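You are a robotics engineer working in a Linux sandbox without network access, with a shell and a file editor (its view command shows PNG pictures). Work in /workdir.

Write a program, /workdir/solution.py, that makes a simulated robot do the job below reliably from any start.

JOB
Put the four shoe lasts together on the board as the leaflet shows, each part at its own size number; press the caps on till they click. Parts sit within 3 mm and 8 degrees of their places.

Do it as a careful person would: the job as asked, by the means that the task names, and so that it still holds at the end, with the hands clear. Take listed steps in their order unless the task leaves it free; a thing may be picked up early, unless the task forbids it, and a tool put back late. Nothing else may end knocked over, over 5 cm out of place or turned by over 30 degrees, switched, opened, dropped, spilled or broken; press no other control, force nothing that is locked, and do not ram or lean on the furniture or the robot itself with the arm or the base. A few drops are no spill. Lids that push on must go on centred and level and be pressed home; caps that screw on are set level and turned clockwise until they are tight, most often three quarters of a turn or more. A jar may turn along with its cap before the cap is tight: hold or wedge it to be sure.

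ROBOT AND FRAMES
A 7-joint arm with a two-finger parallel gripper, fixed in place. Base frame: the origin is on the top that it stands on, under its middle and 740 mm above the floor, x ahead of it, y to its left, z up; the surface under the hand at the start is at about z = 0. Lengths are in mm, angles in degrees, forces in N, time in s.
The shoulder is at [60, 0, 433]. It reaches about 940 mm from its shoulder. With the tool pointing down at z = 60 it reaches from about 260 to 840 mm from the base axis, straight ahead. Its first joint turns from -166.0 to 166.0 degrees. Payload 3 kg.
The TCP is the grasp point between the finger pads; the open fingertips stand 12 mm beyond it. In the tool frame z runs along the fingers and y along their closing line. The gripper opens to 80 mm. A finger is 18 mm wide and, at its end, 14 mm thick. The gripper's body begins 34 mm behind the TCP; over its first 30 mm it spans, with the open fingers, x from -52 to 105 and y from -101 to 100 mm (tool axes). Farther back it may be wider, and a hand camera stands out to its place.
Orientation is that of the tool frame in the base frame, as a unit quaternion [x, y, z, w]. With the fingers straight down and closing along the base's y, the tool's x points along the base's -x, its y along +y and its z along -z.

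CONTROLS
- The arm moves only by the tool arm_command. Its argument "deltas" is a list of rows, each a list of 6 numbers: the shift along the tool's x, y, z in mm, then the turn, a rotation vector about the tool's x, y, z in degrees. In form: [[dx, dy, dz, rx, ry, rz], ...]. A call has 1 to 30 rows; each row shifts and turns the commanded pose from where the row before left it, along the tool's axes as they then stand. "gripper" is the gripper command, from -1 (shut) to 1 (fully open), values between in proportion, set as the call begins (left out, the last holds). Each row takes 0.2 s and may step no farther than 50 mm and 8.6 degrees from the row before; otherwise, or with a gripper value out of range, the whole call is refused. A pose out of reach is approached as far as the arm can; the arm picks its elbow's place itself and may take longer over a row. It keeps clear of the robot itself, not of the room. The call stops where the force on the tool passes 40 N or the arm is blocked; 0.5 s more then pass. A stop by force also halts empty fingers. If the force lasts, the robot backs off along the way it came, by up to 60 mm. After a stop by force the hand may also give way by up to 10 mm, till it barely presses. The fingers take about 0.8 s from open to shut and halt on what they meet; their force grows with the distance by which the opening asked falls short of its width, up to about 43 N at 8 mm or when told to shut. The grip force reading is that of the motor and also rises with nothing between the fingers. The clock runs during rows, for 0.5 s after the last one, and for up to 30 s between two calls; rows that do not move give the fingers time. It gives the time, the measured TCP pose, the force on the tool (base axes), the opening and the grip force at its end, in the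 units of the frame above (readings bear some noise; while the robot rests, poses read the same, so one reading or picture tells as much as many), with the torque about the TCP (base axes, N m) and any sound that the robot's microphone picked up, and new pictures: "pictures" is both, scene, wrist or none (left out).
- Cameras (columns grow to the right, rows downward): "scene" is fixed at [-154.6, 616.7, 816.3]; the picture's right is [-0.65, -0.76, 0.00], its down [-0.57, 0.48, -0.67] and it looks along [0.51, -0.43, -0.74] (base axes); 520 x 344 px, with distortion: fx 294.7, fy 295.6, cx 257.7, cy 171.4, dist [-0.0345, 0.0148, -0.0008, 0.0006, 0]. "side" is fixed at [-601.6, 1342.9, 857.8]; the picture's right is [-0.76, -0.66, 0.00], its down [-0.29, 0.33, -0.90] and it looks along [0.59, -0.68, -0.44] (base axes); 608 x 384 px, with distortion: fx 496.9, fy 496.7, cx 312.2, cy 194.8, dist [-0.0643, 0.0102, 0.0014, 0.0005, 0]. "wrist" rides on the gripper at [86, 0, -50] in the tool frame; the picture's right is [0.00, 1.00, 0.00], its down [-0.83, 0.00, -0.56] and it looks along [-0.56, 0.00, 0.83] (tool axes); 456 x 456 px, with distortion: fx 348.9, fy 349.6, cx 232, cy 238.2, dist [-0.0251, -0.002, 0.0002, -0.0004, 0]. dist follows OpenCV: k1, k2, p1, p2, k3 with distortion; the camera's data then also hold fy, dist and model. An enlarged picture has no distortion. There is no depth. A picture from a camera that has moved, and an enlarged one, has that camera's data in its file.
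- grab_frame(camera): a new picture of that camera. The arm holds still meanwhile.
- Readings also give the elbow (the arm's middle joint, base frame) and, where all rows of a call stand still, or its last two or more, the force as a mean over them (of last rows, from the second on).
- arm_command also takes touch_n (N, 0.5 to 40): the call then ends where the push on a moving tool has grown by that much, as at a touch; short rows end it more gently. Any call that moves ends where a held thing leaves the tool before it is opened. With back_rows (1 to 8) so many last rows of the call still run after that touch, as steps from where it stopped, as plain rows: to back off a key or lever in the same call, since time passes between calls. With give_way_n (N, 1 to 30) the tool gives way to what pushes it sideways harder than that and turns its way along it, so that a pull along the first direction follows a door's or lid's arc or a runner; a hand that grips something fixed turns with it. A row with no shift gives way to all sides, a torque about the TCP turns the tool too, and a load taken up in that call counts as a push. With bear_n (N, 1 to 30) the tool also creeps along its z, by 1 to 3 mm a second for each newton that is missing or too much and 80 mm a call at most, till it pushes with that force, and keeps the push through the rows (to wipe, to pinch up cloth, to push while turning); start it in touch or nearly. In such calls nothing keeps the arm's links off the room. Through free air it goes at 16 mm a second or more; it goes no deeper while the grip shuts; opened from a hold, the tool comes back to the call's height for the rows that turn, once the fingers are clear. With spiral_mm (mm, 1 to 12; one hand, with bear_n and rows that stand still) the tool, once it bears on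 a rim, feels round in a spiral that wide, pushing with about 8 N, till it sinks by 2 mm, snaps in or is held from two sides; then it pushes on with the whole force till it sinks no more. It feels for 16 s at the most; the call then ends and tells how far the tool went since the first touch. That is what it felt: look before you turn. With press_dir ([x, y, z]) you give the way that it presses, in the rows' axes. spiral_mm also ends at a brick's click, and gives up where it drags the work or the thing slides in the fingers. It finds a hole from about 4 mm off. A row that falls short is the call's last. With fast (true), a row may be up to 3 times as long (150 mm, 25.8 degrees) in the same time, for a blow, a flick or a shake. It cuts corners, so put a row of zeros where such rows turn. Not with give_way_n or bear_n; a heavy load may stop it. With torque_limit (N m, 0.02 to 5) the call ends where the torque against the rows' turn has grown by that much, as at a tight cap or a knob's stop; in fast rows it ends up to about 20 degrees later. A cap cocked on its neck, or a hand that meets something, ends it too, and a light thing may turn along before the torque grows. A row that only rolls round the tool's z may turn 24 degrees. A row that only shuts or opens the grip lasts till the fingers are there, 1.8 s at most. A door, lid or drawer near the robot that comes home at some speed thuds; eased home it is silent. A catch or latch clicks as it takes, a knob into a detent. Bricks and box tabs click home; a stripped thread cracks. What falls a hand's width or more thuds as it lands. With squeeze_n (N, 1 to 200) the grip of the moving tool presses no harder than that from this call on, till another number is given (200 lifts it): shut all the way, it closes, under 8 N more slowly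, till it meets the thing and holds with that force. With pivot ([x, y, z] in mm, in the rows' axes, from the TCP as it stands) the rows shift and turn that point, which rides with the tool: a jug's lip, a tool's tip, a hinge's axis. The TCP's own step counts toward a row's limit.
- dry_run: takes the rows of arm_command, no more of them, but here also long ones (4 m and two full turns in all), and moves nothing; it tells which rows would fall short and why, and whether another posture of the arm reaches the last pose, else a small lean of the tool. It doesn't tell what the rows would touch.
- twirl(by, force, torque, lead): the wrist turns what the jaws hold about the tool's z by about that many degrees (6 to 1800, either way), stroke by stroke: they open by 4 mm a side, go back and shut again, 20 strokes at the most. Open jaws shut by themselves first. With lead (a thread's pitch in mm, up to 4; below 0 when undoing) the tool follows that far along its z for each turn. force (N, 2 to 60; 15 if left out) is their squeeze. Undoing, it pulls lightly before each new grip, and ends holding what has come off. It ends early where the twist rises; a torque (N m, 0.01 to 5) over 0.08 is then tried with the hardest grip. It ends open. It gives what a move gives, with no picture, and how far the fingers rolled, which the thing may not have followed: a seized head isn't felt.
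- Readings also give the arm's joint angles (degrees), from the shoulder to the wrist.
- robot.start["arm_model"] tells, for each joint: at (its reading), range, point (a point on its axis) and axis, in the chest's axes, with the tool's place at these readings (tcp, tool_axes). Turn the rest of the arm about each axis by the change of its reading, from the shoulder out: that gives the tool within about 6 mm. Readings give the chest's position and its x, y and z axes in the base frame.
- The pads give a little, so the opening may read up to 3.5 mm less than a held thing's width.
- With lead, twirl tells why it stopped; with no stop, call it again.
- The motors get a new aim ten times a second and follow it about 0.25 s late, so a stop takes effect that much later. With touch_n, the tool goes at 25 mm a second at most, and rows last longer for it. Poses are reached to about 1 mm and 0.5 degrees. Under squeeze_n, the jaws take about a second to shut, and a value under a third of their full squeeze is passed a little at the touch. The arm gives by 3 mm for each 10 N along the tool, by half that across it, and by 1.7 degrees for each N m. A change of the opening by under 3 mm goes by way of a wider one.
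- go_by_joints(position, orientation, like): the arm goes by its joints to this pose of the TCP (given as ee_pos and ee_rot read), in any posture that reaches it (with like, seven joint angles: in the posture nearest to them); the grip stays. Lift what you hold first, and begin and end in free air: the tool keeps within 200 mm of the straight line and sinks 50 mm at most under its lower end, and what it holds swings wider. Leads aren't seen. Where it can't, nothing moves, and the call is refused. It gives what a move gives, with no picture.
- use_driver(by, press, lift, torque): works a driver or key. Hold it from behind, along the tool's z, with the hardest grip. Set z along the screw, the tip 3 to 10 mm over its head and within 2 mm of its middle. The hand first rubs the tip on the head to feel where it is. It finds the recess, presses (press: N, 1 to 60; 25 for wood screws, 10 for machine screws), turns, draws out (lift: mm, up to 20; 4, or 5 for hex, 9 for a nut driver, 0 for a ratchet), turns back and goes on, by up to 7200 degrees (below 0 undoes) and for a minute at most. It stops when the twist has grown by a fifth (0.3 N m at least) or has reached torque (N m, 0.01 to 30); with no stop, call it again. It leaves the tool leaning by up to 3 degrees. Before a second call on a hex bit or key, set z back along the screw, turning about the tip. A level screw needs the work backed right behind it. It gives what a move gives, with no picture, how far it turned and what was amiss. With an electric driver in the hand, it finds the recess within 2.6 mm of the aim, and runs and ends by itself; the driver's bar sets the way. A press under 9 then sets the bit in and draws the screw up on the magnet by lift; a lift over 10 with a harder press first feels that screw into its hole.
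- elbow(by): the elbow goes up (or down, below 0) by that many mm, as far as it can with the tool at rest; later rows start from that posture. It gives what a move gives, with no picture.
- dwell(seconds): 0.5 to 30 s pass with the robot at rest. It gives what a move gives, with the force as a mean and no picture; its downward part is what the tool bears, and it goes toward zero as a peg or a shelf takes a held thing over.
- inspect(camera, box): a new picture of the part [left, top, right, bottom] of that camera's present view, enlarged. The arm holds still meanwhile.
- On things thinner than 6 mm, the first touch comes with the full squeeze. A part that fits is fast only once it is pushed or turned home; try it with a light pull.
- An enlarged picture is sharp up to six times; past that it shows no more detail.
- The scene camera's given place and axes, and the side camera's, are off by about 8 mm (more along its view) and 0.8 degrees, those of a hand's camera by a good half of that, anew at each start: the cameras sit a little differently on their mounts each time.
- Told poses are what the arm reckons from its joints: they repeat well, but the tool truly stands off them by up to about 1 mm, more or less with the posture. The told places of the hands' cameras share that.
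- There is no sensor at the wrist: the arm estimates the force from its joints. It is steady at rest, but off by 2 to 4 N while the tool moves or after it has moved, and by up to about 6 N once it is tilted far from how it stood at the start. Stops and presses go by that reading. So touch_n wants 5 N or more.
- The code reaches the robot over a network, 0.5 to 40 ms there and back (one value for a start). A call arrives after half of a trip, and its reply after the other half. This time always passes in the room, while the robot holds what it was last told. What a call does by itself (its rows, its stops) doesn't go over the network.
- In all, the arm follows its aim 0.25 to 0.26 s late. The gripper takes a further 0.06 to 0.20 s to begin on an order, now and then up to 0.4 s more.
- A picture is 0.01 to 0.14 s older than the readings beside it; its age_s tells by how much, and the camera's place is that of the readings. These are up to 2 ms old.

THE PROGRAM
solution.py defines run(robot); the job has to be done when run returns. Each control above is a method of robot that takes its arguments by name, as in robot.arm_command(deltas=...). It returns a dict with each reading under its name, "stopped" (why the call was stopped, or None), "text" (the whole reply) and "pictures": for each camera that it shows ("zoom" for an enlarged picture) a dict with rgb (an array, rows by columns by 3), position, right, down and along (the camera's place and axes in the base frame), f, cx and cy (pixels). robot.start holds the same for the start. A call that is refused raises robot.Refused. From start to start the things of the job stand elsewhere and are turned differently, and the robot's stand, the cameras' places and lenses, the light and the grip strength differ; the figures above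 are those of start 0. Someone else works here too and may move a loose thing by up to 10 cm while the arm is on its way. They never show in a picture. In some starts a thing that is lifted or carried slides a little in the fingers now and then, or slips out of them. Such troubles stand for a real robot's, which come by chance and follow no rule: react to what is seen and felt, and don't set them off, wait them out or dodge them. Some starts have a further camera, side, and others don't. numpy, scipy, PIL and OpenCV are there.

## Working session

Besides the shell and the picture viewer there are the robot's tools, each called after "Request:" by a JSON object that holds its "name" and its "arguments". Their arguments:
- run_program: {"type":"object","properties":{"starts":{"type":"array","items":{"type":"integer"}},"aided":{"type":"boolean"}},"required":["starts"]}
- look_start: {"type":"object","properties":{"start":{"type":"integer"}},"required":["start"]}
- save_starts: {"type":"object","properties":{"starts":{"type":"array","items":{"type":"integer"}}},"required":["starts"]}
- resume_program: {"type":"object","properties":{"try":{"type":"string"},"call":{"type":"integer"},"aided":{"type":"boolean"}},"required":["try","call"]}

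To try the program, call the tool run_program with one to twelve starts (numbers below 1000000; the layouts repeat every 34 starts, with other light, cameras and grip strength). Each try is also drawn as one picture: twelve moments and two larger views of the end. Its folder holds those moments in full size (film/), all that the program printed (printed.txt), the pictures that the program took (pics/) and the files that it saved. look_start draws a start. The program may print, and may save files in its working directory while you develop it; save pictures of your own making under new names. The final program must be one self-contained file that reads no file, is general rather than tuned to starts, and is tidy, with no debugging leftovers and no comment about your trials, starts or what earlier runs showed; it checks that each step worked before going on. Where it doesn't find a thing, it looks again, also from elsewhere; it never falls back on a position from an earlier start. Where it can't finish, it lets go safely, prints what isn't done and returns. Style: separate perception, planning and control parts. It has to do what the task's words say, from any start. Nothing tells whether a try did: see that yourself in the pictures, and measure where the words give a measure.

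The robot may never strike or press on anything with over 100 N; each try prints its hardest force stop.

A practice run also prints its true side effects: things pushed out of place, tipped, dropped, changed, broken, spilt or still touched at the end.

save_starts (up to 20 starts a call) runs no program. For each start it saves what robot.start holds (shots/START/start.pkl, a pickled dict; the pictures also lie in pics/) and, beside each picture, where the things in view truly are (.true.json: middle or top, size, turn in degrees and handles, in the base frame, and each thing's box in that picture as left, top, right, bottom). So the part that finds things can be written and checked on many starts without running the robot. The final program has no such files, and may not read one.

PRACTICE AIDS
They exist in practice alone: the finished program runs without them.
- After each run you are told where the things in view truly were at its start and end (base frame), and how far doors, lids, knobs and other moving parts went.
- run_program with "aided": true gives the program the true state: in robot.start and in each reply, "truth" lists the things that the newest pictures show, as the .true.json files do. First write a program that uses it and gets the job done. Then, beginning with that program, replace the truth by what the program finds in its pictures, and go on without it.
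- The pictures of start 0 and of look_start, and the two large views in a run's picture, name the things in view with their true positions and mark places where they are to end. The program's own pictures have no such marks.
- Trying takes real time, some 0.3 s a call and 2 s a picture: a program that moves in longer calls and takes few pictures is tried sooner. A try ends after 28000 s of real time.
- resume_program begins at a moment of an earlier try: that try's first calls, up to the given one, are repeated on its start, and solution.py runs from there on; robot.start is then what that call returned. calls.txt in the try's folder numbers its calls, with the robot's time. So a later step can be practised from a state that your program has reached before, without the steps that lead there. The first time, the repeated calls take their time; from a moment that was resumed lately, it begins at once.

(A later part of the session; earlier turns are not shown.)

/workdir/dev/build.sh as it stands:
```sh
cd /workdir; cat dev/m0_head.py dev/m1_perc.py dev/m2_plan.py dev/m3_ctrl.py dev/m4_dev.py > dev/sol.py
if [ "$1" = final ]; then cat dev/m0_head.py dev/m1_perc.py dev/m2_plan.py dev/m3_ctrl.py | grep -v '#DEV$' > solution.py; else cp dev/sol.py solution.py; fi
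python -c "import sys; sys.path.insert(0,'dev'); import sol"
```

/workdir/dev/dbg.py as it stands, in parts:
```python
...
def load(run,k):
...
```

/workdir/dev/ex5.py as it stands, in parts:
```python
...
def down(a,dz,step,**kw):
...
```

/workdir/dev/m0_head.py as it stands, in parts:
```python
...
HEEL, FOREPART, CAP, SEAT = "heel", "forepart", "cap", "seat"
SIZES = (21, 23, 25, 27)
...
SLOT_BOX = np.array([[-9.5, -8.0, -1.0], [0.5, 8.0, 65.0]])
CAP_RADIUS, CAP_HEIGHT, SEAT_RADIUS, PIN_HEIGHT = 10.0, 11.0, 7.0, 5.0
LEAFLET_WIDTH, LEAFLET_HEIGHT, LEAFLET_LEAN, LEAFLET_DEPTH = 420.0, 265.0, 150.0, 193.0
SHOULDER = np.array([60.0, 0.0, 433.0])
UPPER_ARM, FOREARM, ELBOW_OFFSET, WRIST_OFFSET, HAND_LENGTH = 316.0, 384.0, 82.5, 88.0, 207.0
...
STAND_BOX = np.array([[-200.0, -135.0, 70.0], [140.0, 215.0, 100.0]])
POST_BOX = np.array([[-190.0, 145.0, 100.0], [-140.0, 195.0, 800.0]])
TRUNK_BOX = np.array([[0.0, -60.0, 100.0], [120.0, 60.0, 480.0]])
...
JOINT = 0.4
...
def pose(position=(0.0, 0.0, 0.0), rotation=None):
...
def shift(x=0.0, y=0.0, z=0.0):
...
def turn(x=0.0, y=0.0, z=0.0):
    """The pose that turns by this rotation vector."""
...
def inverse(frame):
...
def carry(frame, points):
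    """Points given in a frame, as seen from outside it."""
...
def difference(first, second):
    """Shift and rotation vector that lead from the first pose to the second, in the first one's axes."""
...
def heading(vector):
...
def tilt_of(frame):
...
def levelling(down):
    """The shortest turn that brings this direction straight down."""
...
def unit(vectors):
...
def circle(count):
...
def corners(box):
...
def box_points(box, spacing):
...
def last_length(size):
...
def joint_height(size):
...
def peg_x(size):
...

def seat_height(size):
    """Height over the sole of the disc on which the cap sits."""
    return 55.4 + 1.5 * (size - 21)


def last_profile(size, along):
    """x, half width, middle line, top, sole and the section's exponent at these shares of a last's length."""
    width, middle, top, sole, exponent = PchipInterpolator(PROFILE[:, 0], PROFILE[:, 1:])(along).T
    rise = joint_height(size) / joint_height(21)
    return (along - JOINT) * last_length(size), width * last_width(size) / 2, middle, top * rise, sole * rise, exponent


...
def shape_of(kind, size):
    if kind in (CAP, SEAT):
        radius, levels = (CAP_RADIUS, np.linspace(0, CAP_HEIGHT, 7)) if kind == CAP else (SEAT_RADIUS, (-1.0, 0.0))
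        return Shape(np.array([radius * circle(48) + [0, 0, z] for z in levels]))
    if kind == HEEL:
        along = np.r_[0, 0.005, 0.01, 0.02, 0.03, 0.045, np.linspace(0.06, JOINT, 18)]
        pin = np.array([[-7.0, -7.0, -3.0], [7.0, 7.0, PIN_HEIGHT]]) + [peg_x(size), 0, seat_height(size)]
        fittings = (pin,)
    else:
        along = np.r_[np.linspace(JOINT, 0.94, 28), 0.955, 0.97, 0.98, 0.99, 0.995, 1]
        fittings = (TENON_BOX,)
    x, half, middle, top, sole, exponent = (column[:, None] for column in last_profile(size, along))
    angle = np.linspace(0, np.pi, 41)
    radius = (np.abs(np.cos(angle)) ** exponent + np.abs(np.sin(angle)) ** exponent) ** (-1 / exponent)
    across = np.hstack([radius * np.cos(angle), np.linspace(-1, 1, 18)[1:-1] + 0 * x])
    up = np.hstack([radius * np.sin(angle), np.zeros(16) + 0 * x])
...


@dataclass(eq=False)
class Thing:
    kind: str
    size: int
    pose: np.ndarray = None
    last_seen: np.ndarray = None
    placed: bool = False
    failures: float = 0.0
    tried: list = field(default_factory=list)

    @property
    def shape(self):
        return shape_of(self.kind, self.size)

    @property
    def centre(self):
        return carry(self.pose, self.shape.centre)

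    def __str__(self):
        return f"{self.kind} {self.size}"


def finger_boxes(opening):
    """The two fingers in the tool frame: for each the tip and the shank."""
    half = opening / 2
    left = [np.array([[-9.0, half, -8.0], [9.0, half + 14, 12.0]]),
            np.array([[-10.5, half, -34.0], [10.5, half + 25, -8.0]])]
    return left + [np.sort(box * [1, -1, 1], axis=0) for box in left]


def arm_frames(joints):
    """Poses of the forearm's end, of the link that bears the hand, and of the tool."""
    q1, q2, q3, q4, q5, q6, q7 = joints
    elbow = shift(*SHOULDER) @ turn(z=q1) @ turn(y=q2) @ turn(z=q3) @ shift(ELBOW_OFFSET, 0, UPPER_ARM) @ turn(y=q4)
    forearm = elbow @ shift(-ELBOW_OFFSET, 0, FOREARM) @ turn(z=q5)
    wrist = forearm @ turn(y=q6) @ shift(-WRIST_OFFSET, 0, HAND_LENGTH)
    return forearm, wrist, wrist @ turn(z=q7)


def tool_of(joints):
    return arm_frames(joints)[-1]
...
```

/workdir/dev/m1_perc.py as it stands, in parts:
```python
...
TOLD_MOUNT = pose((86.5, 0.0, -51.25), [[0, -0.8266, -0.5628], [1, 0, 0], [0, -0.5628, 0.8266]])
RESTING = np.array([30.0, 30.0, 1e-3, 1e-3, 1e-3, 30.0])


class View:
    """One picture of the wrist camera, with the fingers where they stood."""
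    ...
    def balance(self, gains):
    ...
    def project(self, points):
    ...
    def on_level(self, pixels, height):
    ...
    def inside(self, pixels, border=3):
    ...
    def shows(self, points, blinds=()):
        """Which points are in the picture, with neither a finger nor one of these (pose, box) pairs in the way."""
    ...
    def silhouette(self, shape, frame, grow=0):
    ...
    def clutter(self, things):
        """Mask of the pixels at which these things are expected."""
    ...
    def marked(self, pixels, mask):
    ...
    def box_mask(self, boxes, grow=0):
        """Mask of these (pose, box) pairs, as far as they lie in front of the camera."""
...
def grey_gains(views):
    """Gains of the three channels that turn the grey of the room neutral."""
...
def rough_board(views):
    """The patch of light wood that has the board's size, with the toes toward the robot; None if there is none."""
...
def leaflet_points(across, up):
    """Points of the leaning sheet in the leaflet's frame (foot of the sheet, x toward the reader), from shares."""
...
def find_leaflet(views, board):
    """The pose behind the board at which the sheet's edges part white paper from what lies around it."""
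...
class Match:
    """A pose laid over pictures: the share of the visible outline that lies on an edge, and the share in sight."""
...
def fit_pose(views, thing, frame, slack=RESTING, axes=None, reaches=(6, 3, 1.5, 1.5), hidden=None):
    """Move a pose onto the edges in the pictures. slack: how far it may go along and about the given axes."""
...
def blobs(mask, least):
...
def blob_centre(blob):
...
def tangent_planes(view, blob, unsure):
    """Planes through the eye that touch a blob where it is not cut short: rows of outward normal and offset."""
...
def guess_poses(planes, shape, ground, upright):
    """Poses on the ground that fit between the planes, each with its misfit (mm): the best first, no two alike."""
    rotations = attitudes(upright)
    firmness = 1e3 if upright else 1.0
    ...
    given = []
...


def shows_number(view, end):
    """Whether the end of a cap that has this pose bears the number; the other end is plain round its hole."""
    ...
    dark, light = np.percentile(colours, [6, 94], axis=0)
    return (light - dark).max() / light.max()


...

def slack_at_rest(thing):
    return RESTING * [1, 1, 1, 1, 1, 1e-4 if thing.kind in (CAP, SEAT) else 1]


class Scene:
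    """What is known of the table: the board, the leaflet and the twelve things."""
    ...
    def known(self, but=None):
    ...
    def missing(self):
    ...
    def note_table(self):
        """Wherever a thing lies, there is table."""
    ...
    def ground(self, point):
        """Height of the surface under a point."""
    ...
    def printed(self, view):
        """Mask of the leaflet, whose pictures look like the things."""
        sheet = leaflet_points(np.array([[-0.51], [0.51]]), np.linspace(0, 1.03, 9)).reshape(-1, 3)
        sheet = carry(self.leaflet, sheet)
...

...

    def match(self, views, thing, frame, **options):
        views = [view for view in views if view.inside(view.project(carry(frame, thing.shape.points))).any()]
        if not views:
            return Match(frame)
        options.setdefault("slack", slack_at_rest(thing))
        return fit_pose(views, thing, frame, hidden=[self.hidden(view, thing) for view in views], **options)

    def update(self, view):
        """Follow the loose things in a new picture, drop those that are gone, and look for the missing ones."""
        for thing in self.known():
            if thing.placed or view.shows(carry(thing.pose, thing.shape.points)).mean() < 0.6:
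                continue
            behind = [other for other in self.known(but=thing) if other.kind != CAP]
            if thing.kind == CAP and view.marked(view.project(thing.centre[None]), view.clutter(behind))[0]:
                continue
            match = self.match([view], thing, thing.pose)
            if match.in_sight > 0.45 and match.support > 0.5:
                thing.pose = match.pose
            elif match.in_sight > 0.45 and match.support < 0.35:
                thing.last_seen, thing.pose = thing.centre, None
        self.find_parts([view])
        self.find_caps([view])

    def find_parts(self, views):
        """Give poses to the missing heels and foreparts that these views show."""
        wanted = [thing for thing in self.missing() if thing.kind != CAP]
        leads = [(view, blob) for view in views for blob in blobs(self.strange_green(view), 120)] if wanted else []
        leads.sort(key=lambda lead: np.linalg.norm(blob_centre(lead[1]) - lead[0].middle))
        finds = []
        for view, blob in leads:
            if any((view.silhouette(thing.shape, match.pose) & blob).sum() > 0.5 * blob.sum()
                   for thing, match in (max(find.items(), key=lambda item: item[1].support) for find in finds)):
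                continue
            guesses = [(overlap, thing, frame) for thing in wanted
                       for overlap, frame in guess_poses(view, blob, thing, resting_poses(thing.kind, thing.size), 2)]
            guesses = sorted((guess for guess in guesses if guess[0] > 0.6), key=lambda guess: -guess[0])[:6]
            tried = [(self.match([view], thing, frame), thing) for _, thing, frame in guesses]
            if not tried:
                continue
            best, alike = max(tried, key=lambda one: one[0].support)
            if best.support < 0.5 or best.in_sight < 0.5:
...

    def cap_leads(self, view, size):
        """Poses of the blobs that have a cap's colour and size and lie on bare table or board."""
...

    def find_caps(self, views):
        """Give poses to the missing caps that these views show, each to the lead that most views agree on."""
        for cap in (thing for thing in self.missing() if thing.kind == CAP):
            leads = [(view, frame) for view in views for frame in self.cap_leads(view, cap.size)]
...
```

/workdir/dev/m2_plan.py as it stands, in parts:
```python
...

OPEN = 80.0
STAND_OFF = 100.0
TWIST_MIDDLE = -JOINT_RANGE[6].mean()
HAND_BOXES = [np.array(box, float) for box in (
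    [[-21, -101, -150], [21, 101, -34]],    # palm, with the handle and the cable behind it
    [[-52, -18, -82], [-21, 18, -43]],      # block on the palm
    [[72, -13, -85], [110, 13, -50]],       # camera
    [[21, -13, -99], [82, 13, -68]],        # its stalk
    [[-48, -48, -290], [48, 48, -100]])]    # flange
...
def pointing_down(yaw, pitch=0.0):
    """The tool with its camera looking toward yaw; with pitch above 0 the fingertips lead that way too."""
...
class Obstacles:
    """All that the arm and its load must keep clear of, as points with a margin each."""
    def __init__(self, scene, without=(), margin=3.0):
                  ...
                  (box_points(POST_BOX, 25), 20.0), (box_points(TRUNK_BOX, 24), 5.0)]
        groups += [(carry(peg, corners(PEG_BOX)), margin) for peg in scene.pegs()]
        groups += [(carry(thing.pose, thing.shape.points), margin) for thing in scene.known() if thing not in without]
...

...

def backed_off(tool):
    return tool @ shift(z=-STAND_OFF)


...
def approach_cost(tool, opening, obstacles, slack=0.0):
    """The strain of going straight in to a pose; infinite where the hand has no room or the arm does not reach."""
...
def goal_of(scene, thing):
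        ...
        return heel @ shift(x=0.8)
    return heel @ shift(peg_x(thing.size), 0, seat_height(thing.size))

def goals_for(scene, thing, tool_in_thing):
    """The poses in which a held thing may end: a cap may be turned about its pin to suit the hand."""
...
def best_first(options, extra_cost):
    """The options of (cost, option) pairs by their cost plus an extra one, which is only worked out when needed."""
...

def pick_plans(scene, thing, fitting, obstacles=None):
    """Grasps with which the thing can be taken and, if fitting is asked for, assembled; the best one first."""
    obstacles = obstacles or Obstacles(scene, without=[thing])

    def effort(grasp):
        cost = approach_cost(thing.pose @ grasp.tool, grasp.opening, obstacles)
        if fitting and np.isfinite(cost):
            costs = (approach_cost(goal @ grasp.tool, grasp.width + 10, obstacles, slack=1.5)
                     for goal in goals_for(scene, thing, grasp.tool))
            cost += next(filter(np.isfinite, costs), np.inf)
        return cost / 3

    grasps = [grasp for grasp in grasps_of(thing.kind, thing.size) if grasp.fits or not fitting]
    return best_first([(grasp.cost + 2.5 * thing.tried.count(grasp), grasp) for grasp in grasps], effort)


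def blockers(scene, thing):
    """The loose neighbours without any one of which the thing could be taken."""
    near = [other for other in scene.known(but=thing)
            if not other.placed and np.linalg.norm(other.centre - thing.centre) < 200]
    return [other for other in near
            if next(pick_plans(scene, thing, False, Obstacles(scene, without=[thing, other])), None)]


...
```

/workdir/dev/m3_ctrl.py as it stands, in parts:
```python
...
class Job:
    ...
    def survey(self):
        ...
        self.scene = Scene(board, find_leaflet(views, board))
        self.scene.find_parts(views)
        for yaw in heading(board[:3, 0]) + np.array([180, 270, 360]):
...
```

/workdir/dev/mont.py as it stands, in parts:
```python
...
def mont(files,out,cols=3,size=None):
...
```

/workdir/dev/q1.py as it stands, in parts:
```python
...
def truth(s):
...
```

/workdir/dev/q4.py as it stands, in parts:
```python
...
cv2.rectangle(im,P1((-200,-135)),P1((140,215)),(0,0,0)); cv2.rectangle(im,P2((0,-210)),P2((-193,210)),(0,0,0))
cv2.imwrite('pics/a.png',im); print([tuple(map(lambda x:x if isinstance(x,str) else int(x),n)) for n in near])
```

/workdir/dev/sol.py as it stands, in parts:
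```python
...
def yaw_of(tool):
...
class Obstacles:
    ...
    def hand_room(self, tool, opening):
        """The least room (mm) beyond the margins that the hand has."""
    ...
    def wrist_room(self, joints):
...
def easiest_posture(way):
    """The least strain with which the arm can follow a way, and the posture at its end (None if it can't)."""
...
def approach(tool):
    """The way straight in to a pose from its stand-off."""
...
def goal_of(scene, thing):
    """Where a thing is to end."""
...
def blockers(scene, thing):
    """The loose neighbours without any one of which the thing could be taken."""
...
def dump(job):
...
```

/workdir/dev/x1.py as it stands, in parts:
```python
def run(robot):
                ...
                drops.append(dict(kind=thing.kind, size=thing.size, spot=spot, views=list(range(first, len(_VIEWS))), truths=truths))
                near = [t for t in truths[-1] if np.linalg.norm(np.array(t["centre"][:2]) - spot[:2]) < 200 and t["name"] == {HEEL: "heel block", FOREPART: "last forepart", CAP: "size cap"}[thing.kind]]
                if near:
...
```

```bash
cd /workdir; python - <<'E'
p='dev/m0_head.py'; s=open(p).read()
s=s.replace('''def last_profile(size, along):''','''def seat_on_heel(size):
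    return shift(peg_x(size), 0, seat_height(size))


def last_profile(size, along):''')
s=s.replace('''    """Height over the sole of the disc on which the cap sits."""
    return 55.4 + 1.5 * (size - 21)


def seat_on_heel(size):
    return shift(peg_x(size), 0, seat_height(size))
''','''    """The disc on which the cap sits."""
    return shift(peg_x(size), 0, 55.4 + 1.5 * (size - 21))
''').replace("def seat_height(size):","def seat_on_heel(size):")
s=s.replace('''        pin = np.array([[-7.0, -7.0, -3.0], [7.0, 7.0, PIN_HEIGHT]]) + [peg_x(size), 0, seat_height(size)]
        fittings = (pin,)
''','''        fittings = (carry(seat_on_heel(size), PIN_BOX),)
''')
s=s.replace('''CAP_RADIUS, CAP_HEIGHT, SEAT_RADIUS, PIN_HEIGHT = 10.0, 11.0, 7.0, 5.0
''','''CAP_RADIUS, CAP_HEIGHT, SEAT_RADIUS, PIN_HEIGHT = 10.0, 11.0, 7.0, 5.0
PIN_BOX = np.array([[-SEAT_RADIUS, -SEAT_RADIUS, -3.0], [SEAT_RADIUS, SEAT_RADIUS, PIN_HEIGHT]])
''')
s=s.replace('''class Thing:
    kind: str
    size: int
    pose: np.ndarray = None
    last_seen: np.ndarray = None
    placed: bool = False
''','''class Thing:
    """A part or a cap. Its pose is None while it is missing; one that is upset may have toppled."""
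    kind: str
    size: int
    pose: np.ndarray = None
    last_seen: np.ndarray = None
    upset: bool = False
    placed: bool = False
''')
s=s.replace('''    def __str__(self):''','''    @property
    def upright(self):
        return tilt_of(self.pose) < 7

    def lose(self, upset, near=None):
        self.last_seen = self.centre if near is None else near
        self.pose, self.upset, self.placed = None, upset, False

    def __str__(self):''')
open(p,'w').write(s)

p='dev/m1_perc.py'; s=open(p).read()
s=s.replace('''RESTING = np.array([30.0, 30.0, 1e-3, 1e-3, 1e-3, 30.0])
''','''RESTING, FREE = np.array([30.0, 30.0, 1e-3, 1e-3, 1e-3, 30.0]), np.full(6, 30.0)
''')
s=s.replace('''    """Poses on the ground that fit between the planes, each with its misfit (mm): the best first, no two alike."""''','''    """Poses on the ground that fit between the planes, each with its misfit (mm); the best first, no two alike."""''')
s=s.replace('''    return (light - dark).max() / light.max()
''','''    return (light - dark).max() > 0.24 * light.max()


def lacks_seat(view, seat, hidden):
    """Whether the picture is plain green where the grey seat of a heel should be."""
    points = carry(seat, 4.5 * circle(8))
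    if unit(view.eye - seat[:3, 3]) @ seat[:3, 2] < 0.3 or not view.shows(points).all():
        return False
    return view.marked(view.project(points), view.green & ~hidden).all()
''')
s=s.replace('''def slack_at_rest(thing):
    return RESTING * [1, 1, 1, 1, 1, 1e-4 if thing.kind in (CAP, SEAT) else 1]
''','''def slack_at_rest(thing, frame):
    round_from_above = thing.kind in (CAP, SEAT) and abs(frame[2, 2]) > 0.9
    return RESTING * [1, 1, 1, 1, 1, 1e-4 if round_from_above else 1]
''')
a=s.index('    def match(self, views, thing, frame, **options):')
s=s[:a]+'''    def match(self, views, thing, frame, **options):
        views = [view for view in views if view.inside(view.project(carry(frame, thing.shape.points))).any()]
        if not views:
            return Match(frame)
        options.setdefault("slack", slack_at_rest(thing, frame))
        hidden = [self.hidden(view, thing) for view in views]
        match = fit_pose(views, thing, frame, hidden=hidden, **options)
        if thing.kind == HEEL and any(lacks_seat(view, match.pose @ seat_on_heel(thing.size), mask)
                                      for view, mask in zip(views, hidden)):
            match.support /= 3
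        return match

    def best_match(self, views, thing, frames, **options):
        matches = (self.match(views, thing, frame, **options) for frame in frames)
        return max(matches, key=lambda match: match.support, default=Match(None))

    def update(self, view):
        """Follow the loose things in a new picture, drop those that are gone, and look for the missing ones."""
        for thing in self.known():
            if thing.placed or view.shows(carry(thing.pose, thing.shape.points)).mean() < 0.6:
                continue
            behind = [other for other in self.known(but=thing) if other.kind != CAP]
            if thing.kind == CAP and view.marked(view.project(thing.centre[None]), view.clutter(behind))[0]:
                continue
            match = self.match([view], thing, thing.pose)
            if match.in_sight > 0.45 and match.support > 0.5:
                thing.pose = match.pose
            elif match.in_sight > 0.45 and match.support < 0.35:
                thing.lose(upset=not thing.upright)
        self.find_parts([view], 0.78)
        self.find_caps([view])

    def part_leads(self, view):
        """The green blobs of a part's size that no known thing accounts for: mask, place and tangent planes."""
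        taken = self.printed(view) | view.clutter(self.known())
        unsure = taken | view.box_mask(view.fingers, 3)
        for blob in blobs(ndimage.binary_opening(view.green & ~taken, iterations=2), 120):
            point = view.on_level(blob_centre(blob), 25.0)
            if 400 < blob.sum() * (np.linalg.norm(point - view.eye) / view.focal[0]) ** 2 < 14000:
                yield blob, point, tangent_planes(view, blob, unsure)

    def find_parts(self, views, least):
        """Give poses to the missing heels and foreparts that stand upright in these views with this much support."""
        wanted = [thing for thing in self.missing() if thing.kind != CAP and not thing.upset]
        leads = [(view, *lead) for view in views for lead in self.part_leads(view)] if wanted else []
        leads.sort(key=lambda lead: np.linalg.norm(blob_centre(lead[1]) - lead[0].middle))
        finds = []
        for view, blob, point, planes in leads:
            if len(planes) < 18 or any(
                    (view.silhouette(thing.shape, match.pose) & blob).sum() > 0.5 * blob.sum()
                    for thing, match in (max(find.items(), key=lambda item: item[1].support) for find in finds)):
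                continue
            guesses = [(misfit, thing, frame) for thing in wanted for misfit, frame in
                       itertools.islice(guess_poses(planes, thing.shape, self.ground(point), upright=True), 3)]
            tried = [(self.match([view], thing, frame), thing)
                     for _, thing, frame in sorted(guesses, key=lambda guess: guess[0])[:9]]
            best, alike = max(tried, key=lambda one: one[0].support)
            if best.support < 0.5 or best.in_sight < 0.5:
                continue
            find = {thing: self.match(views, thing, best.pose @ shift(*(alike.shape.centre - thing.shape.centre)[:2]))
                    for thing in wanted if thing.kind == alike.kind}
            if max(match.support for match in find.values()) > least:
                finds.append(find)
        support = np.array([[find[thing].support if thing in find else 0 for thing in wanted] for find in finds])
        for row, column in zip(*linear_sum_assignment(-support.reshape(len(finds), len(wanted)))):
            if support[row, column] > least:
                wanted[column].pose = finds[row][wanted[column]].pose

'''+s[s.index('    def cap_leads(self, view, size):'):]
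s=s.replace('''        """Give poses to the missing caps that these views show, each to the lead that most views agree on."""
        for cap in (thing for thing in self.missing() if thing.kind == CAP):''','''        """Give poses to the missing caps that these views show, each to the lead that most views agree on."""
        for cap in (thing for thing in self.missing() if thing.kind == CAP and not thing.upset):''')
s+='''
    def leads(self, view, thing):
        """Places in a view at which a missing thing may lie."""
        if thing.kind == CAP:
            return [carry(frame, thing.shape.centre) for frame in self.cap_leads(view, thing.size)]
        return [point for _, point, _ in self.part_leads(view)]

    def identify_part(self, views, part, point):
        """The pose, in any attitude, of a part that several views show near a point; None if it is not that part."""
        planes = [planes for view in views for _, place, planes in self.part_leads(view)
                  if np.linalg.norm(place - point) < 40]
        if len(planes) < 2:
            return None
        guesses = itertools.islice(guess_poses(np.vstack(planes), part.shape, self.ground(point), upright=False), 14)
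        best = self.best_match(views, part, [frame for _, frame in guesses], slack=FREE, reaches=(6, 4, 2, 1.5, 1.5))
        if best.support < 0.72:
            return None
        level = shift(*best.pose[:2, 3], self.ground(best.pose[:3, 3])) @ turn(z=heading(best.pose[:, 0]))
        return self.match(views, part, level).pose if np.abs(difference(level, best.pose)).max() < 3.5 else best.pose

    def identify_cap(self, views, cap, point):
        """The same for a cap, which lies on either end or on its rim."""
        places = [place for view in views for place in self.leads(view, cap) if np.linalg.norm(place - point) < 25]
        if len(places) < min(2, len(views)):
            return None
        flat = shift(*np.median(places, axis=0)[:2], self.ground(point))
        on_rim = [flat @ shift(z=CAP_RADIUS) @ turn(z=yaw) @ turn(y=90) @ shift(z=-CAP_HEIGHT / 2)
                  for yaw in range(0, 180, 20)]
        best = self.best_match(views, cap, [flat] + on_rim, reaches=(4, 2, 1.5, 1.5))
        return self.right_way_round(views, cap, best.pose) if best.support > 0.5 else None

    def right_way_round(self, views, cap, frame):
        """This pose of a cap or the one with its ends swapped, whichever has the number on the side where it is."""
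        swap = shift(z=CAP_HEIGHT) @ turn(y=180)
        facing, view, seen = max(((unit(view.eye - one[:3, 3]) @ one[:3, 2], view, one)
                                  for view in views for one in (frame, frame @ swap)), key=lambda option: option[0])
        if facing < 0.35:
            return frame
        return seen if shows_number(view, self.match([view], cap, seen).pose @ shift(z=CAP_HEIGHT)) else seen @ swap
'''
open(p,'w').write(s)

p='dev/m2_plan.py'; s=open(p).read()
a=s.index('        sheet = leaflet_points('); b=s.index('        groups += [(carry(peg')
s=s[:a]+'''        sheet = leaflet_points(np.linspace(-0.5, 0.5, 43)[:, None], np.linspace(0, 1, 41)).reshape(-1, 3)
        strut = box_points(np.array([[-LEAFLET_DEPTH, -20.0, 0.0], [-LEAFLET_LEAN + 30, 20.0, 200.0]]), 20)
        groups = [(carry(scene.leaflet, np.vstack([sheet, strut])), margin + 7), (box_points(STAND_BOX, 15), 7.0),
                  (box_points(POST_BOX, 25), 20.0), (box_points(TRUNK_BOX, 24), 5.0)]
'''+s[b:]
a=s.index('@dataclass(eq=False)\nclass Grasp'); b=s.index('def backed_off')
s=s[:a]+'''@dataclass
class Grasp:
    tool: np.ndarray
    opening: float
    width: float
    cost: float


def pinch(position, yaw, pitch):
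    """The tool whose fingertips meet at this position."""
    return shift(*position) @ pointing_down(yaw, pitch) @ shift(z=-FINGERTIP)


def cap_grasps():
    for yaw, pitch in itertools.product(range(0, 360, 10), (0, -15, 15, -30, 30)):
        slant = np.sin(np.radians(pitch))
        tool = pinch((0, 0, 2.2 + (9 - 7 * abs(slant)) * abs(slant)), yaw, pitch) @ shift(x=-7 * slant)
        yield Grasp(tool, 40.0, 2 * CAP_RADIUS, abs(pitch) / 10)


def part_grasps(kind, size):
    """Grasps across the part, best low down and near its centre of mass, with the camera facing the joint."""
    length, height = last_length(size), joint_height(size)
    if kind == HEEL:
        spots = [(-0.19 * length, height - below, cost) for below, cost in ((32, 0), (27, 0.7), (21, 1.6))]
        spots.append((-13.0, height - 26, 2))
        stances = list(itertools.product((180, 0), (0, -15, 15, -30, 30)))
    else:
        spots = [(0.135 * length, height / 2 - 11.2, 0), (0.135 * length, height / 3 + 2, 2)]
        stances = [(0, pitch) for pitch in (0, -15, 15, -30)]
    for (x, z, cost), (yaw, pitch), room in itertools.product(spots, stances, (18.0, 9.0)):
        _, half, _, top, _, exponent = last_profile(size, JOINT + (x + np.array([0.0, 9.0])) / length)
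        width = 2 * (half * (1 - (z / top) ** exponent) ** (1 / exponent)).max()
        yield Grasp(pinch((x, 0, z), yaw, pitch), min(OPEN, 2 * half.max() + room), width,
                    cost + abs(pitch) / 10 + 2 * (yaw != stances[0][0]) + (room < 18))


@lru_cache(maxsize=None)
def fitting_grasps(kind, size):
    """The grasps on an upright thing with which it can be assembled."""
    return list(cap_grasps() if kind == CAP else part_grasps(kind, size))


def pinch_lines(kind, size):
    """Lines along which the fingers can close on a thing: a point and a direction in its frame, and a cost."""
    if kind == CAP:
        return [((0, 0, CAP_HEIGHT / 2), direction, 0) for direction in circle(36)[:18]]
    length = last_length(size)
    if kind == HEEL:
        points = [((-0.19 * length, 0, 0.38 * joint_height(size)), 0)]
        turns = [(0, 0, 0), (0, 90, 0.5), (10, 0, 2), (20, 0, 3), (0, 20, 4)]
    else:
        points = [((0.2 * length, -1, 12), 0), ((0.1 * length, 0, 14), 2), ((0.33 * length, -1, 8), 2.5)]
        turns = [(0, 0, 0), (90, 0, 1.5), (10, 0, 1), (20, 0, 1.5), (40, 0, 2.5), (0, 18, 4), (0, 35, 6)]
    turns += [(-roll, -yaw, cost) for roll, yaw, cost in turns if (roll + yaw) % 90]
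    return [(point, turn(x=roll, z=yaw)[:3, 1], aside + askew) for point, aside in points for roll, yaw, askew in turns]


def hand_corners(opening):
    return np.vstack([corners(box) for box in finger_boxes(opening) + HAND_BOXES])


def deepest_grasp(thing, aim, ground, room):
    """The grasp nearest to a tool pose that the ground and the thing's own bulk allow; None if it is too shallow."""
    skin = carry(inverse(aim) @ thing.pose, thing.shape.skin)
    grasps = []
    for x in (0.0, -3.5, 3.5, -7.0, 7.0):
        between, beneath = (skin[np.abs(skin[:, 0] - x) < half] for half in (10.5, 24.0))
        near = between[np.abs(between[:, 2]) < FINGERTIP, 1]
        y = (near.min() + near.max()) / 2
        opening = min(OPEN, 2 * np.abs(between[between[:, 2] < FINGERTIP + 2, 1] - y).max() + room)
        lowest = carry(aim @ shift(x, y), hand_corners(opening))[:, 2].min()
        z = min(0.0, (ground + 1.8 - lowest) / aim[2, 2], beneath[:, 2].min() - HAND_BOXES[0][1, 2] - 2.5)
        if z > (-9.5 if thing.kind == CAP else -22.0) and opening > np.ptp(near) + 6:
            width = np.ptp(between[np.abs(between[:, 2] - z - 2) < 10, 1])
            grasps.append(Grasp(inverse(thing.pose) @ aim @ shift(x, y, z), opening, width, np.hypot(x, z) / 7))
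    return min(grasps, key=lambda grasp: grasp.cost, default=None)


def loose_grasps(thing, ground):
    """Grasps from all sides on a thing in any attitude, which serve for moving it or setting it upright."""
    for point, direction, cost in pinch_lines(thing.kind, thing.size):
        across = thing.pose[:3, :3] @ direction
        if abs(across[2]) > 0.42:
            continue
        for side, pitch, room in itertools.product((1, -1), (0, -15, 15, -27, -35, 30, 43, 54), (20.0, 10.0)):
            aim = pinch(carry(thing.pose, point), heading(side * across) - 90, 0) @ shift(z=FINGERTIP)
            aim = aim @ turn(x=-np.degrees(np.arcsin(side * across[2]))) @ turn(y=-pitch)
            if grasp := deepest_grasp(thing, aim, ground, room):
                grasp.cost += cost + abs(pitch) / 30 + 3 * abs(across[2]) + (room < 20)
                yield grasp


@lru_cache(maxsize=None)
def hand_leans():
    """Directions in the tool frame that can be made to point down."""
    return np.array([(turn(y=pitch) @ turn(x=roll))[:3, 2] for pitch in range(-70, 71, 5) for roll in range(-48, 49, 8)])


def landings(shape, in_hand, opening):
    """Costs and poses over the origin in which a held thing can be let go: best upright, or tipping over to that."""
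    downs = np.vstack([hand_leans() @ in_hand[:3, :3], [0, 0, -1]])
    lowest, hand = ((points @ downs.T).max(axis=0)
                    for points in (shape.points, carry(inverse(in_hand), hand_corners(opening))))
    drop = np.maximum(0.0, hand + 3.0 - lowest)
    plumb = downs[:, :2] * shape.mass[2] / np.maximum(-downs[:, 2:], 1e-3)
    stays_toppled = np.linalg.norm(plumb / np.ptp(shape.hull[:, :2], axis=0), axis=1) > 0.27
    tilt, lean = np.degrees(np.arccos(np.clip([-downs[:, 2], downs @ in_hand[2, :3]], -1, 1)))
    costs = tilt / 12 + drop / 4 + 8 * stays_toppled + (lean / 45) ** 3
    for best in costs.argsort():
        frame = levelling(downs[best])
        yield costs[best], shift(*-carry(frame, shape.mass)[:2], lowest[best] + drop[best]) @ frame


'''+s[b:]
s=s.replace('OPEN = 80.0\n','OPEN, FINGERTIP = 80.0, 12.0\n')
s=s.replace("heel @ shift(peg_x(thing.size), 0, seat_height(thing.size))","heel @ seat_on_heel(thing.size)")
a=s.index('def pick_plans('); b=s.index('def blockers')
s=s[:a]+'''def pick_plans(scene, thing, fitting, obstacles=None):
    """Grasps with which the thing can be taken and then assembled (if fitting) or set down; the best one first."""
    obstacles = obstacles or Obstacles(scene, without=[thing])

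    def effort(grasp):
        cost = approach_cost(thing.pose @ grasp.tool, grasp.opening, obstacles) / 3
        if not np.isfinite(cost):
            return cost
        if not fitting:
            return cost + next(landings(thing.shape, inverse(grasp.tool), grasp.width + 20))[0]
        costs = (approach_cost(goal @ grasp.tool, grasp.width + 10, obstacles, slack=1.5)
                 for goal in goals_for(scene, thing, grasp.tool))
        return cost + next(filter(np.isfinite, costs), np.inf) / 3

    if fitting:
        grasps = fitting_grasps(thing.kind, thing.size) if thing.upright else []
    else:
        grasps = loose_grasps(thing, scene.ground(thing.centre))
    return best_first([(grasp.cost + 2.5 * sum(np.allclose(grasp.tool, tool, atol=0.05) for tool in thing.tried), grasp)
                       for grasp in grasps], effort)


'''+s[b:]
open(p,'w').write(s)
E
sed -i 's/self.scene.find_parts(views)/self.scene.find_parts(views, 0.55)/' dev/m3_ctrl.py; sh dev/build.sh
cat > dev/lay.py <<'E'
import sys; sys.path.insert(0,'dev')
from q1 import *
import os
def build():
    out={}
    for s in range(34):
        st=pickle.load(open(f'shots/{s}/start.pkl','rb')); V=[]
        for c in ('scene','wrist'):
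            v=View(st['pictures'][c],80.)
            if c=='scene': v.fingers=[(shift(z=5000),finger_boxes(80)[0])]
            V.append(v)
        g=grey_gains(V)
        for v in V: v.balance(g)
        T=truth(s); lf=[t for t in T if t['name']=='leaflet']; b=rough_board(V)
        F=shift(*lf[0]['centre'][:2])@turn(z=lf[0]['yaw']-90)@shift(x=LEAFLET_DEPTH/2) if lf else None
        if b is None and F is None: print(s,'nothing'); continue
        if b is None: b=F@shift(133,0,14); print(s,'no board')
        if F is None: F=find_leaflet(V,b)
        out[s]=(b,F,T)
    pickle.dump(out,open('dev/lay.pkl','wb'))
def scene_of(s):
    b,F,T=pickle.load(open('dev/lay.pkl','rb'))[s]; sc=Scene(b,F); caps=list(SIZES)
    for t in T:
        if t['name']=='size cap': sc.thing(CAP,caps.pop()).pose=shift(*t['centre'][:2])
        elif t['name']!='leaflet':
            k=HEEL if 'heel' in t['name'] else FOREPART
            z=min(SIZES,key=lambda z:abs(np.ptp(shape_of(k,z).box[:,0])-t['size'][1])); th=sc.thing(k,z)
            th.pose=shift(*t['centre'][:2])@turn(z=t['yaw']+90)@shift(x=-th.shape.box[:,0].mean())
    sc.note_table(); return sc
if __name__=='__main__':
    build()
    sc=scene_of(20); print([(str(t),t.pose[:2,3].round(),round(heading(t.pose[:,0]))) for t in sc.known()][4:8])
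    v,sc,_=load('016_start20',11); print([(str(t),t.pose[:2,3].round(),round(heading(t.pose[:,0]))) for t in sc.known()][4:8])
E
python dev/lay.py
```

```text
8 no board
10 no board
30 no board
[('forepart 21', array([628., 593.]), 178), ('forepart 23', array([ 526., -285.]), 143), ('forepart 25', array([554., 398.]), 16), ('forepart 27', array([ 365., -106.]), -21)]
[('forepart 21', array([557., 595.]), -3), ('forepart 23', array([ 461., -234.]), -37), ('forepart 25', array([643., 422.]), -163), ('forepart 27', array([ 458., -143.]), 159)]
```

```bash
cd /workdir; sed -i "s/turn(z=t\['yaw'\]+90)/turn(z=t['yaw']-90)/" dev/lay.py; cat > dev/p7.py <<'E'
import sys; sys.path.insert(0,'dev')
from lay import *
for s in map(int,sys.argv[1:]):
    sc=scene_of(s); out=[]; t=time.time()
    for kind in (HEEL,FOREPART,CAP):
        due=[th for th in sc.things if th.kind==kind and th.pose is not None]
        while due:
            th,g=next(((th,g) for th in due if (g:=next(pick_plans(sc,th,True),None))),(due[0],None))
            if g is None:
                g=next(pick_plans(sc,th,False),None); out.append(f"{th} {th.centre[:2].round()} "+(f'MOVE {g.cost:.1f}' if g else 'NONE '+str([str(b) for b in blockers(sc,th)])))
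            due.remove(th); th.pose=goal_of(sc,th); th.placed=True
    if out: print(s,out,round(time.time()-t,1))
E
python dev/p7.py $(seq 0 16) > /tmp/a.txt & python dev/p7.py $(seq 17 33) > /tmp/b.txt; wait; cat /tmp/a.txt /tmp/b.txt; ls -la /tmp/sv.pkl; cat dev/p1.py | head -30
```

```text
2 ['heel 25 [587. 173.] MOVE 2.4'] 1.2
4 ['forepart 27 [ 383. -330.] MOVE 5.0'] 2.0
5 ['cap 27 [627. 418.] NONE []'] 1.9
7 ['forepart 27 [ 398. -214.] MOVE 5.6', 'cap 21 [159. 117.] NONE []'] 3.4
9 ['forepart 21 [-122.  327.] MOVE 1.6'] 2.5
10 ['forepart 25 [604. 528.] MOVE 5.1', 'forepart 27 [ 374. -112.] MOVE 10.9'] 2.4
11 ['forepart 25 [ 664. -103.] MOVE 4.5'] 2.3
12 ['forepart 27 [ 366. -142.] MOVE 5.0', 'cap 23 [ 159. -143.] NONE []'] 2.6
13 ['heel 27 [187. 268.] MOVE 2.7', 'forepart 21 [615. 321.] NONE []'] 4.7
15 ['forepart 27 [ 400. -222.] MOVE 5.6', 'cap 27 [155. 224.] NONE []'] 2.6
18 ['heel 23 [220. 237.] MOVE 2.1', 'cap 27 [156.  74.] NONE []'] 2.0
20 ['forepart 25 [593. 411.] NONE []'] 2.9
22 ['forepart 23 [ 622. -322.] NONE []'] 3.9
28 ['heel 23 [-44. 275.] MOVE 2.8'] 1.8
29 ['cap 25 [ 588. -272.] NONE []'] 1.7
30 ['heel 23 [-85. 304.] MOVE 2.8'] 2.5
32 ['heel 21 [ 591. -356.] MOVE 4.8'] 1.6
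33 ['forepart 27 [ 414. -163.] MOVE 5.5'] 1.8
-rw-r--r-- 1 agent agent 436800280 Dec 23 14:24 /tmp/sv.pkl
import sys,time,pickle,glob,json; sys.path.insert(0,'dev')
from sol import *
np.set_printoptions(suppress=True,linewidth=200,precision=2)
out={}
for s in [0,1,2,3,6,9,11,12,17,18,20,27]:
    L=pickle.load(open(f'runs/009_start{s}/survey.pkl','rb')); t=time.time()
    V=[View(l['pic'],80) for l in L]; g=grey_gains(V)
    for v in V: v.balance(g)
    b=rough_board(V); t1=time.time()
    b2,m,n=fit_board_and_mount(V,b,np.zeros(6)); t2=time.time()
    lf=find_leaflet(V,b2); 
    tr=[t for l in L for t in (l['truth'] or []) if t['name']=='leaflet'][:1]
    print(s,g,difference(b,b2)[[0,1,5]],m,n,difference(b2,lf)[[0,1,5]],carry(lf,[-96.5,0,0]),heading(lf[:,0]).round(1),[(t['centre'],t['yaw']) for t in tr],round(t1-t,1),round(t2-t1,1),round(time.time()-t2,1))
    out[s]=(V,b2,lf,{tuple(t['centre']):t for l in L for t in l['truth']})
pickle.dump(out,open('/tmp/sv.pkl','wb'))
```

```bash
cd /workdir; cat > dev/p8.py <<'E'
import sys,collections; sys.path.insert(0,'dev')
from lay import *
for s,xy in ((5,(627,418)),(7,(159,117)),(12,(159,-143)),(13,(615,321)),(15,(155,224)),(18,(156,74)),(20,(593,411)),(22,(622,-322)),(29,(588,-272))):
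    sc=scene_of(s); th=min(sc.known(),key=lambda t:np.linalg.norm(t.centre[:2]-xy))
    for o in sc.known(but=th):
        if (HEEL,FOREPART,CAP).index(o.kind)<(HEEL,FOREPART,CAP).index(th.kind): o.pose=goal_of(sc,o)
    ob=Obstacles(sc,without=[th]); R=[]
    for g in loose_grasps(th,0):
        tool=th.pose@g.tool; way=approach(tool)
        hr=min(ob.hand_room(w,g.opening) for w in way)
        c,j=easiest_posture(way[::2]) if hr>-12 else (np.inf,None)
        R.append((hr,c,ob.wrist_room(j) if j is not None else -99,yaw_of(tool),np.degrees(np.arcsin(tool[2,0])),g.cost))
    R=np.array(R); ok=R[np.isfinite(R[:,1])]
    print(s,th,'leaf',carry(inverse(sc.leaflet),th.centre)[:2].round(),'hd %.0f'%heading((inverse(sc.leaflet)@th.pose)[:,0]),'board',carry(inverse(sc.board),th.centre)[:2].round(),'in truth' if any(t['name']=='leaflet' for t in truth(s)) else 'EST',len(R),'hand ok',(R[:,0]>=0).sum(),'best hand %.1f'%R[:,0].max())
    for r in ok[np.argsort(-np.minimum(ok[:,0],ok[:,2]))[:2]]: print('    ',r.round(1))
E
python dev/p8.py
```

```text
5 cap 27 leaf [-148. -279.] hd 179 board [-270. -303.] EST 432 hand ok 0 best hand -12.5
7 cap 21 leaf [ 336. -180.] hd -179 board [197. -98.] EST 432 hand ok 0 best hand -6.0
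     [-6.   0.1 10.  10.  35.   3.8]
     [-6.   0.1 10.  10.  35.   2.8]
12 cap 23 leaf [299. 186.] hd 179 board [152. 214.] in truth 432 hand ok 0 best hand -0.4
     [ -0.4   0.1  10.  -90.   35.    3.8]
     [ -0.4   0.1  10.  -90.   35.    2.8]
13 forepart 21 leaf [-179. -316.] hd 4 board [-278. -282.] EST 561 hand ok 0 best hand -1.6
     [ -1.6   0.4 -14.1   7.  -29.5   7.5]
     [ -2.1   0.4 -14.1   7.  -29.5   8.4]
15 cap 27 leaf [ 350. -201.] hd -179 board [ 205. -211.] in truth 432 hand ok 0 best hand -3.1
     [  -3.1    0.    10.  -270.    35.     3.8]
     [  -3.1    0.    10.  -270.    35.     2.8]
18 cap 27 leaf [ 321. -176.] hd 179 board [ 213. -188.] in truth 432 hand ok 0 best hand -7.2
     [-7.4  0.5 -2.9  0.  35.   3.8]
     [-7.4  0.5 -2.9  0.  35.   2.8]
20 forepart 25 leaf [ -99. -281.] hd 16 board [-235. -275.] in truth 484 hand ok 6 best hand 0.8
     [ -1.1   0.1  -9.8  16.  -14.1   6.2]
     [ -1.1   0.1 -11.3  16.  -14.1   6.9]
22 forepart 23 leaf [-137.  384.] hd 110 board [-271.  360.] in truth 553 hand ok 0 best hand -6.0
     [  -7.9    2.2   10.  -213.    35.    11. ]
     [  -7.9    2.2   10.  -213.    35.    10. ]
29 cap 25 leaf [-137.  252.] hd -177 board [-239.  279.] EST 432 hand ok 0 best hand -19.6
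```

```bash
cd /workdir; sed -i 's/(0, -15, 15, -27, -35, 30, 43, 54)/(0, -15, 15, 27, 35, -30, -43, -54)/' dev/m2_plan.py; sh dev/build.sh; cat > dev/q7.py <<'E'
import sys; sys.path.insert(0,'dev')
from lay import *
ims=[]
for s in (5,13,22,29,20,7):
    st=pickle.load(open(f'shots/{s}/start.pkl','rb')); v=View(st['pictures']['scene'],80.); sc=scene_of(s)
    im=cv2.resize(v.raw.astype(np.uint8)[...,::-1],None,fx=1.45,fy=1.45,interpolation=cv2.INTER_CUBIC)
    for F,P in ((sc.leaflet,leaflet_points(np.array([-.5,.5,.5,-.5]),np.array([0,0,1,1]))),(sc.leaflet,np.array([[-193,-500,0],[-193,500,0]])),(np.eye(4),np.array([[-200,-135,100],[140,-135,100],[140,215,100],[-200,215,100]]))):
        cv2.polylines(im,[(v.project(carry(F,P))*1.45).astype(np.int32)],True,(0,0,255),1)
    cv2.putText(im,str(s),(4,16),0,.6,(0,255,255),1); ims.append(im[:400,100:600])
mont(ims,'pics/a.png',3)
E
python dev/q7.py
```

```text
(no output)
```

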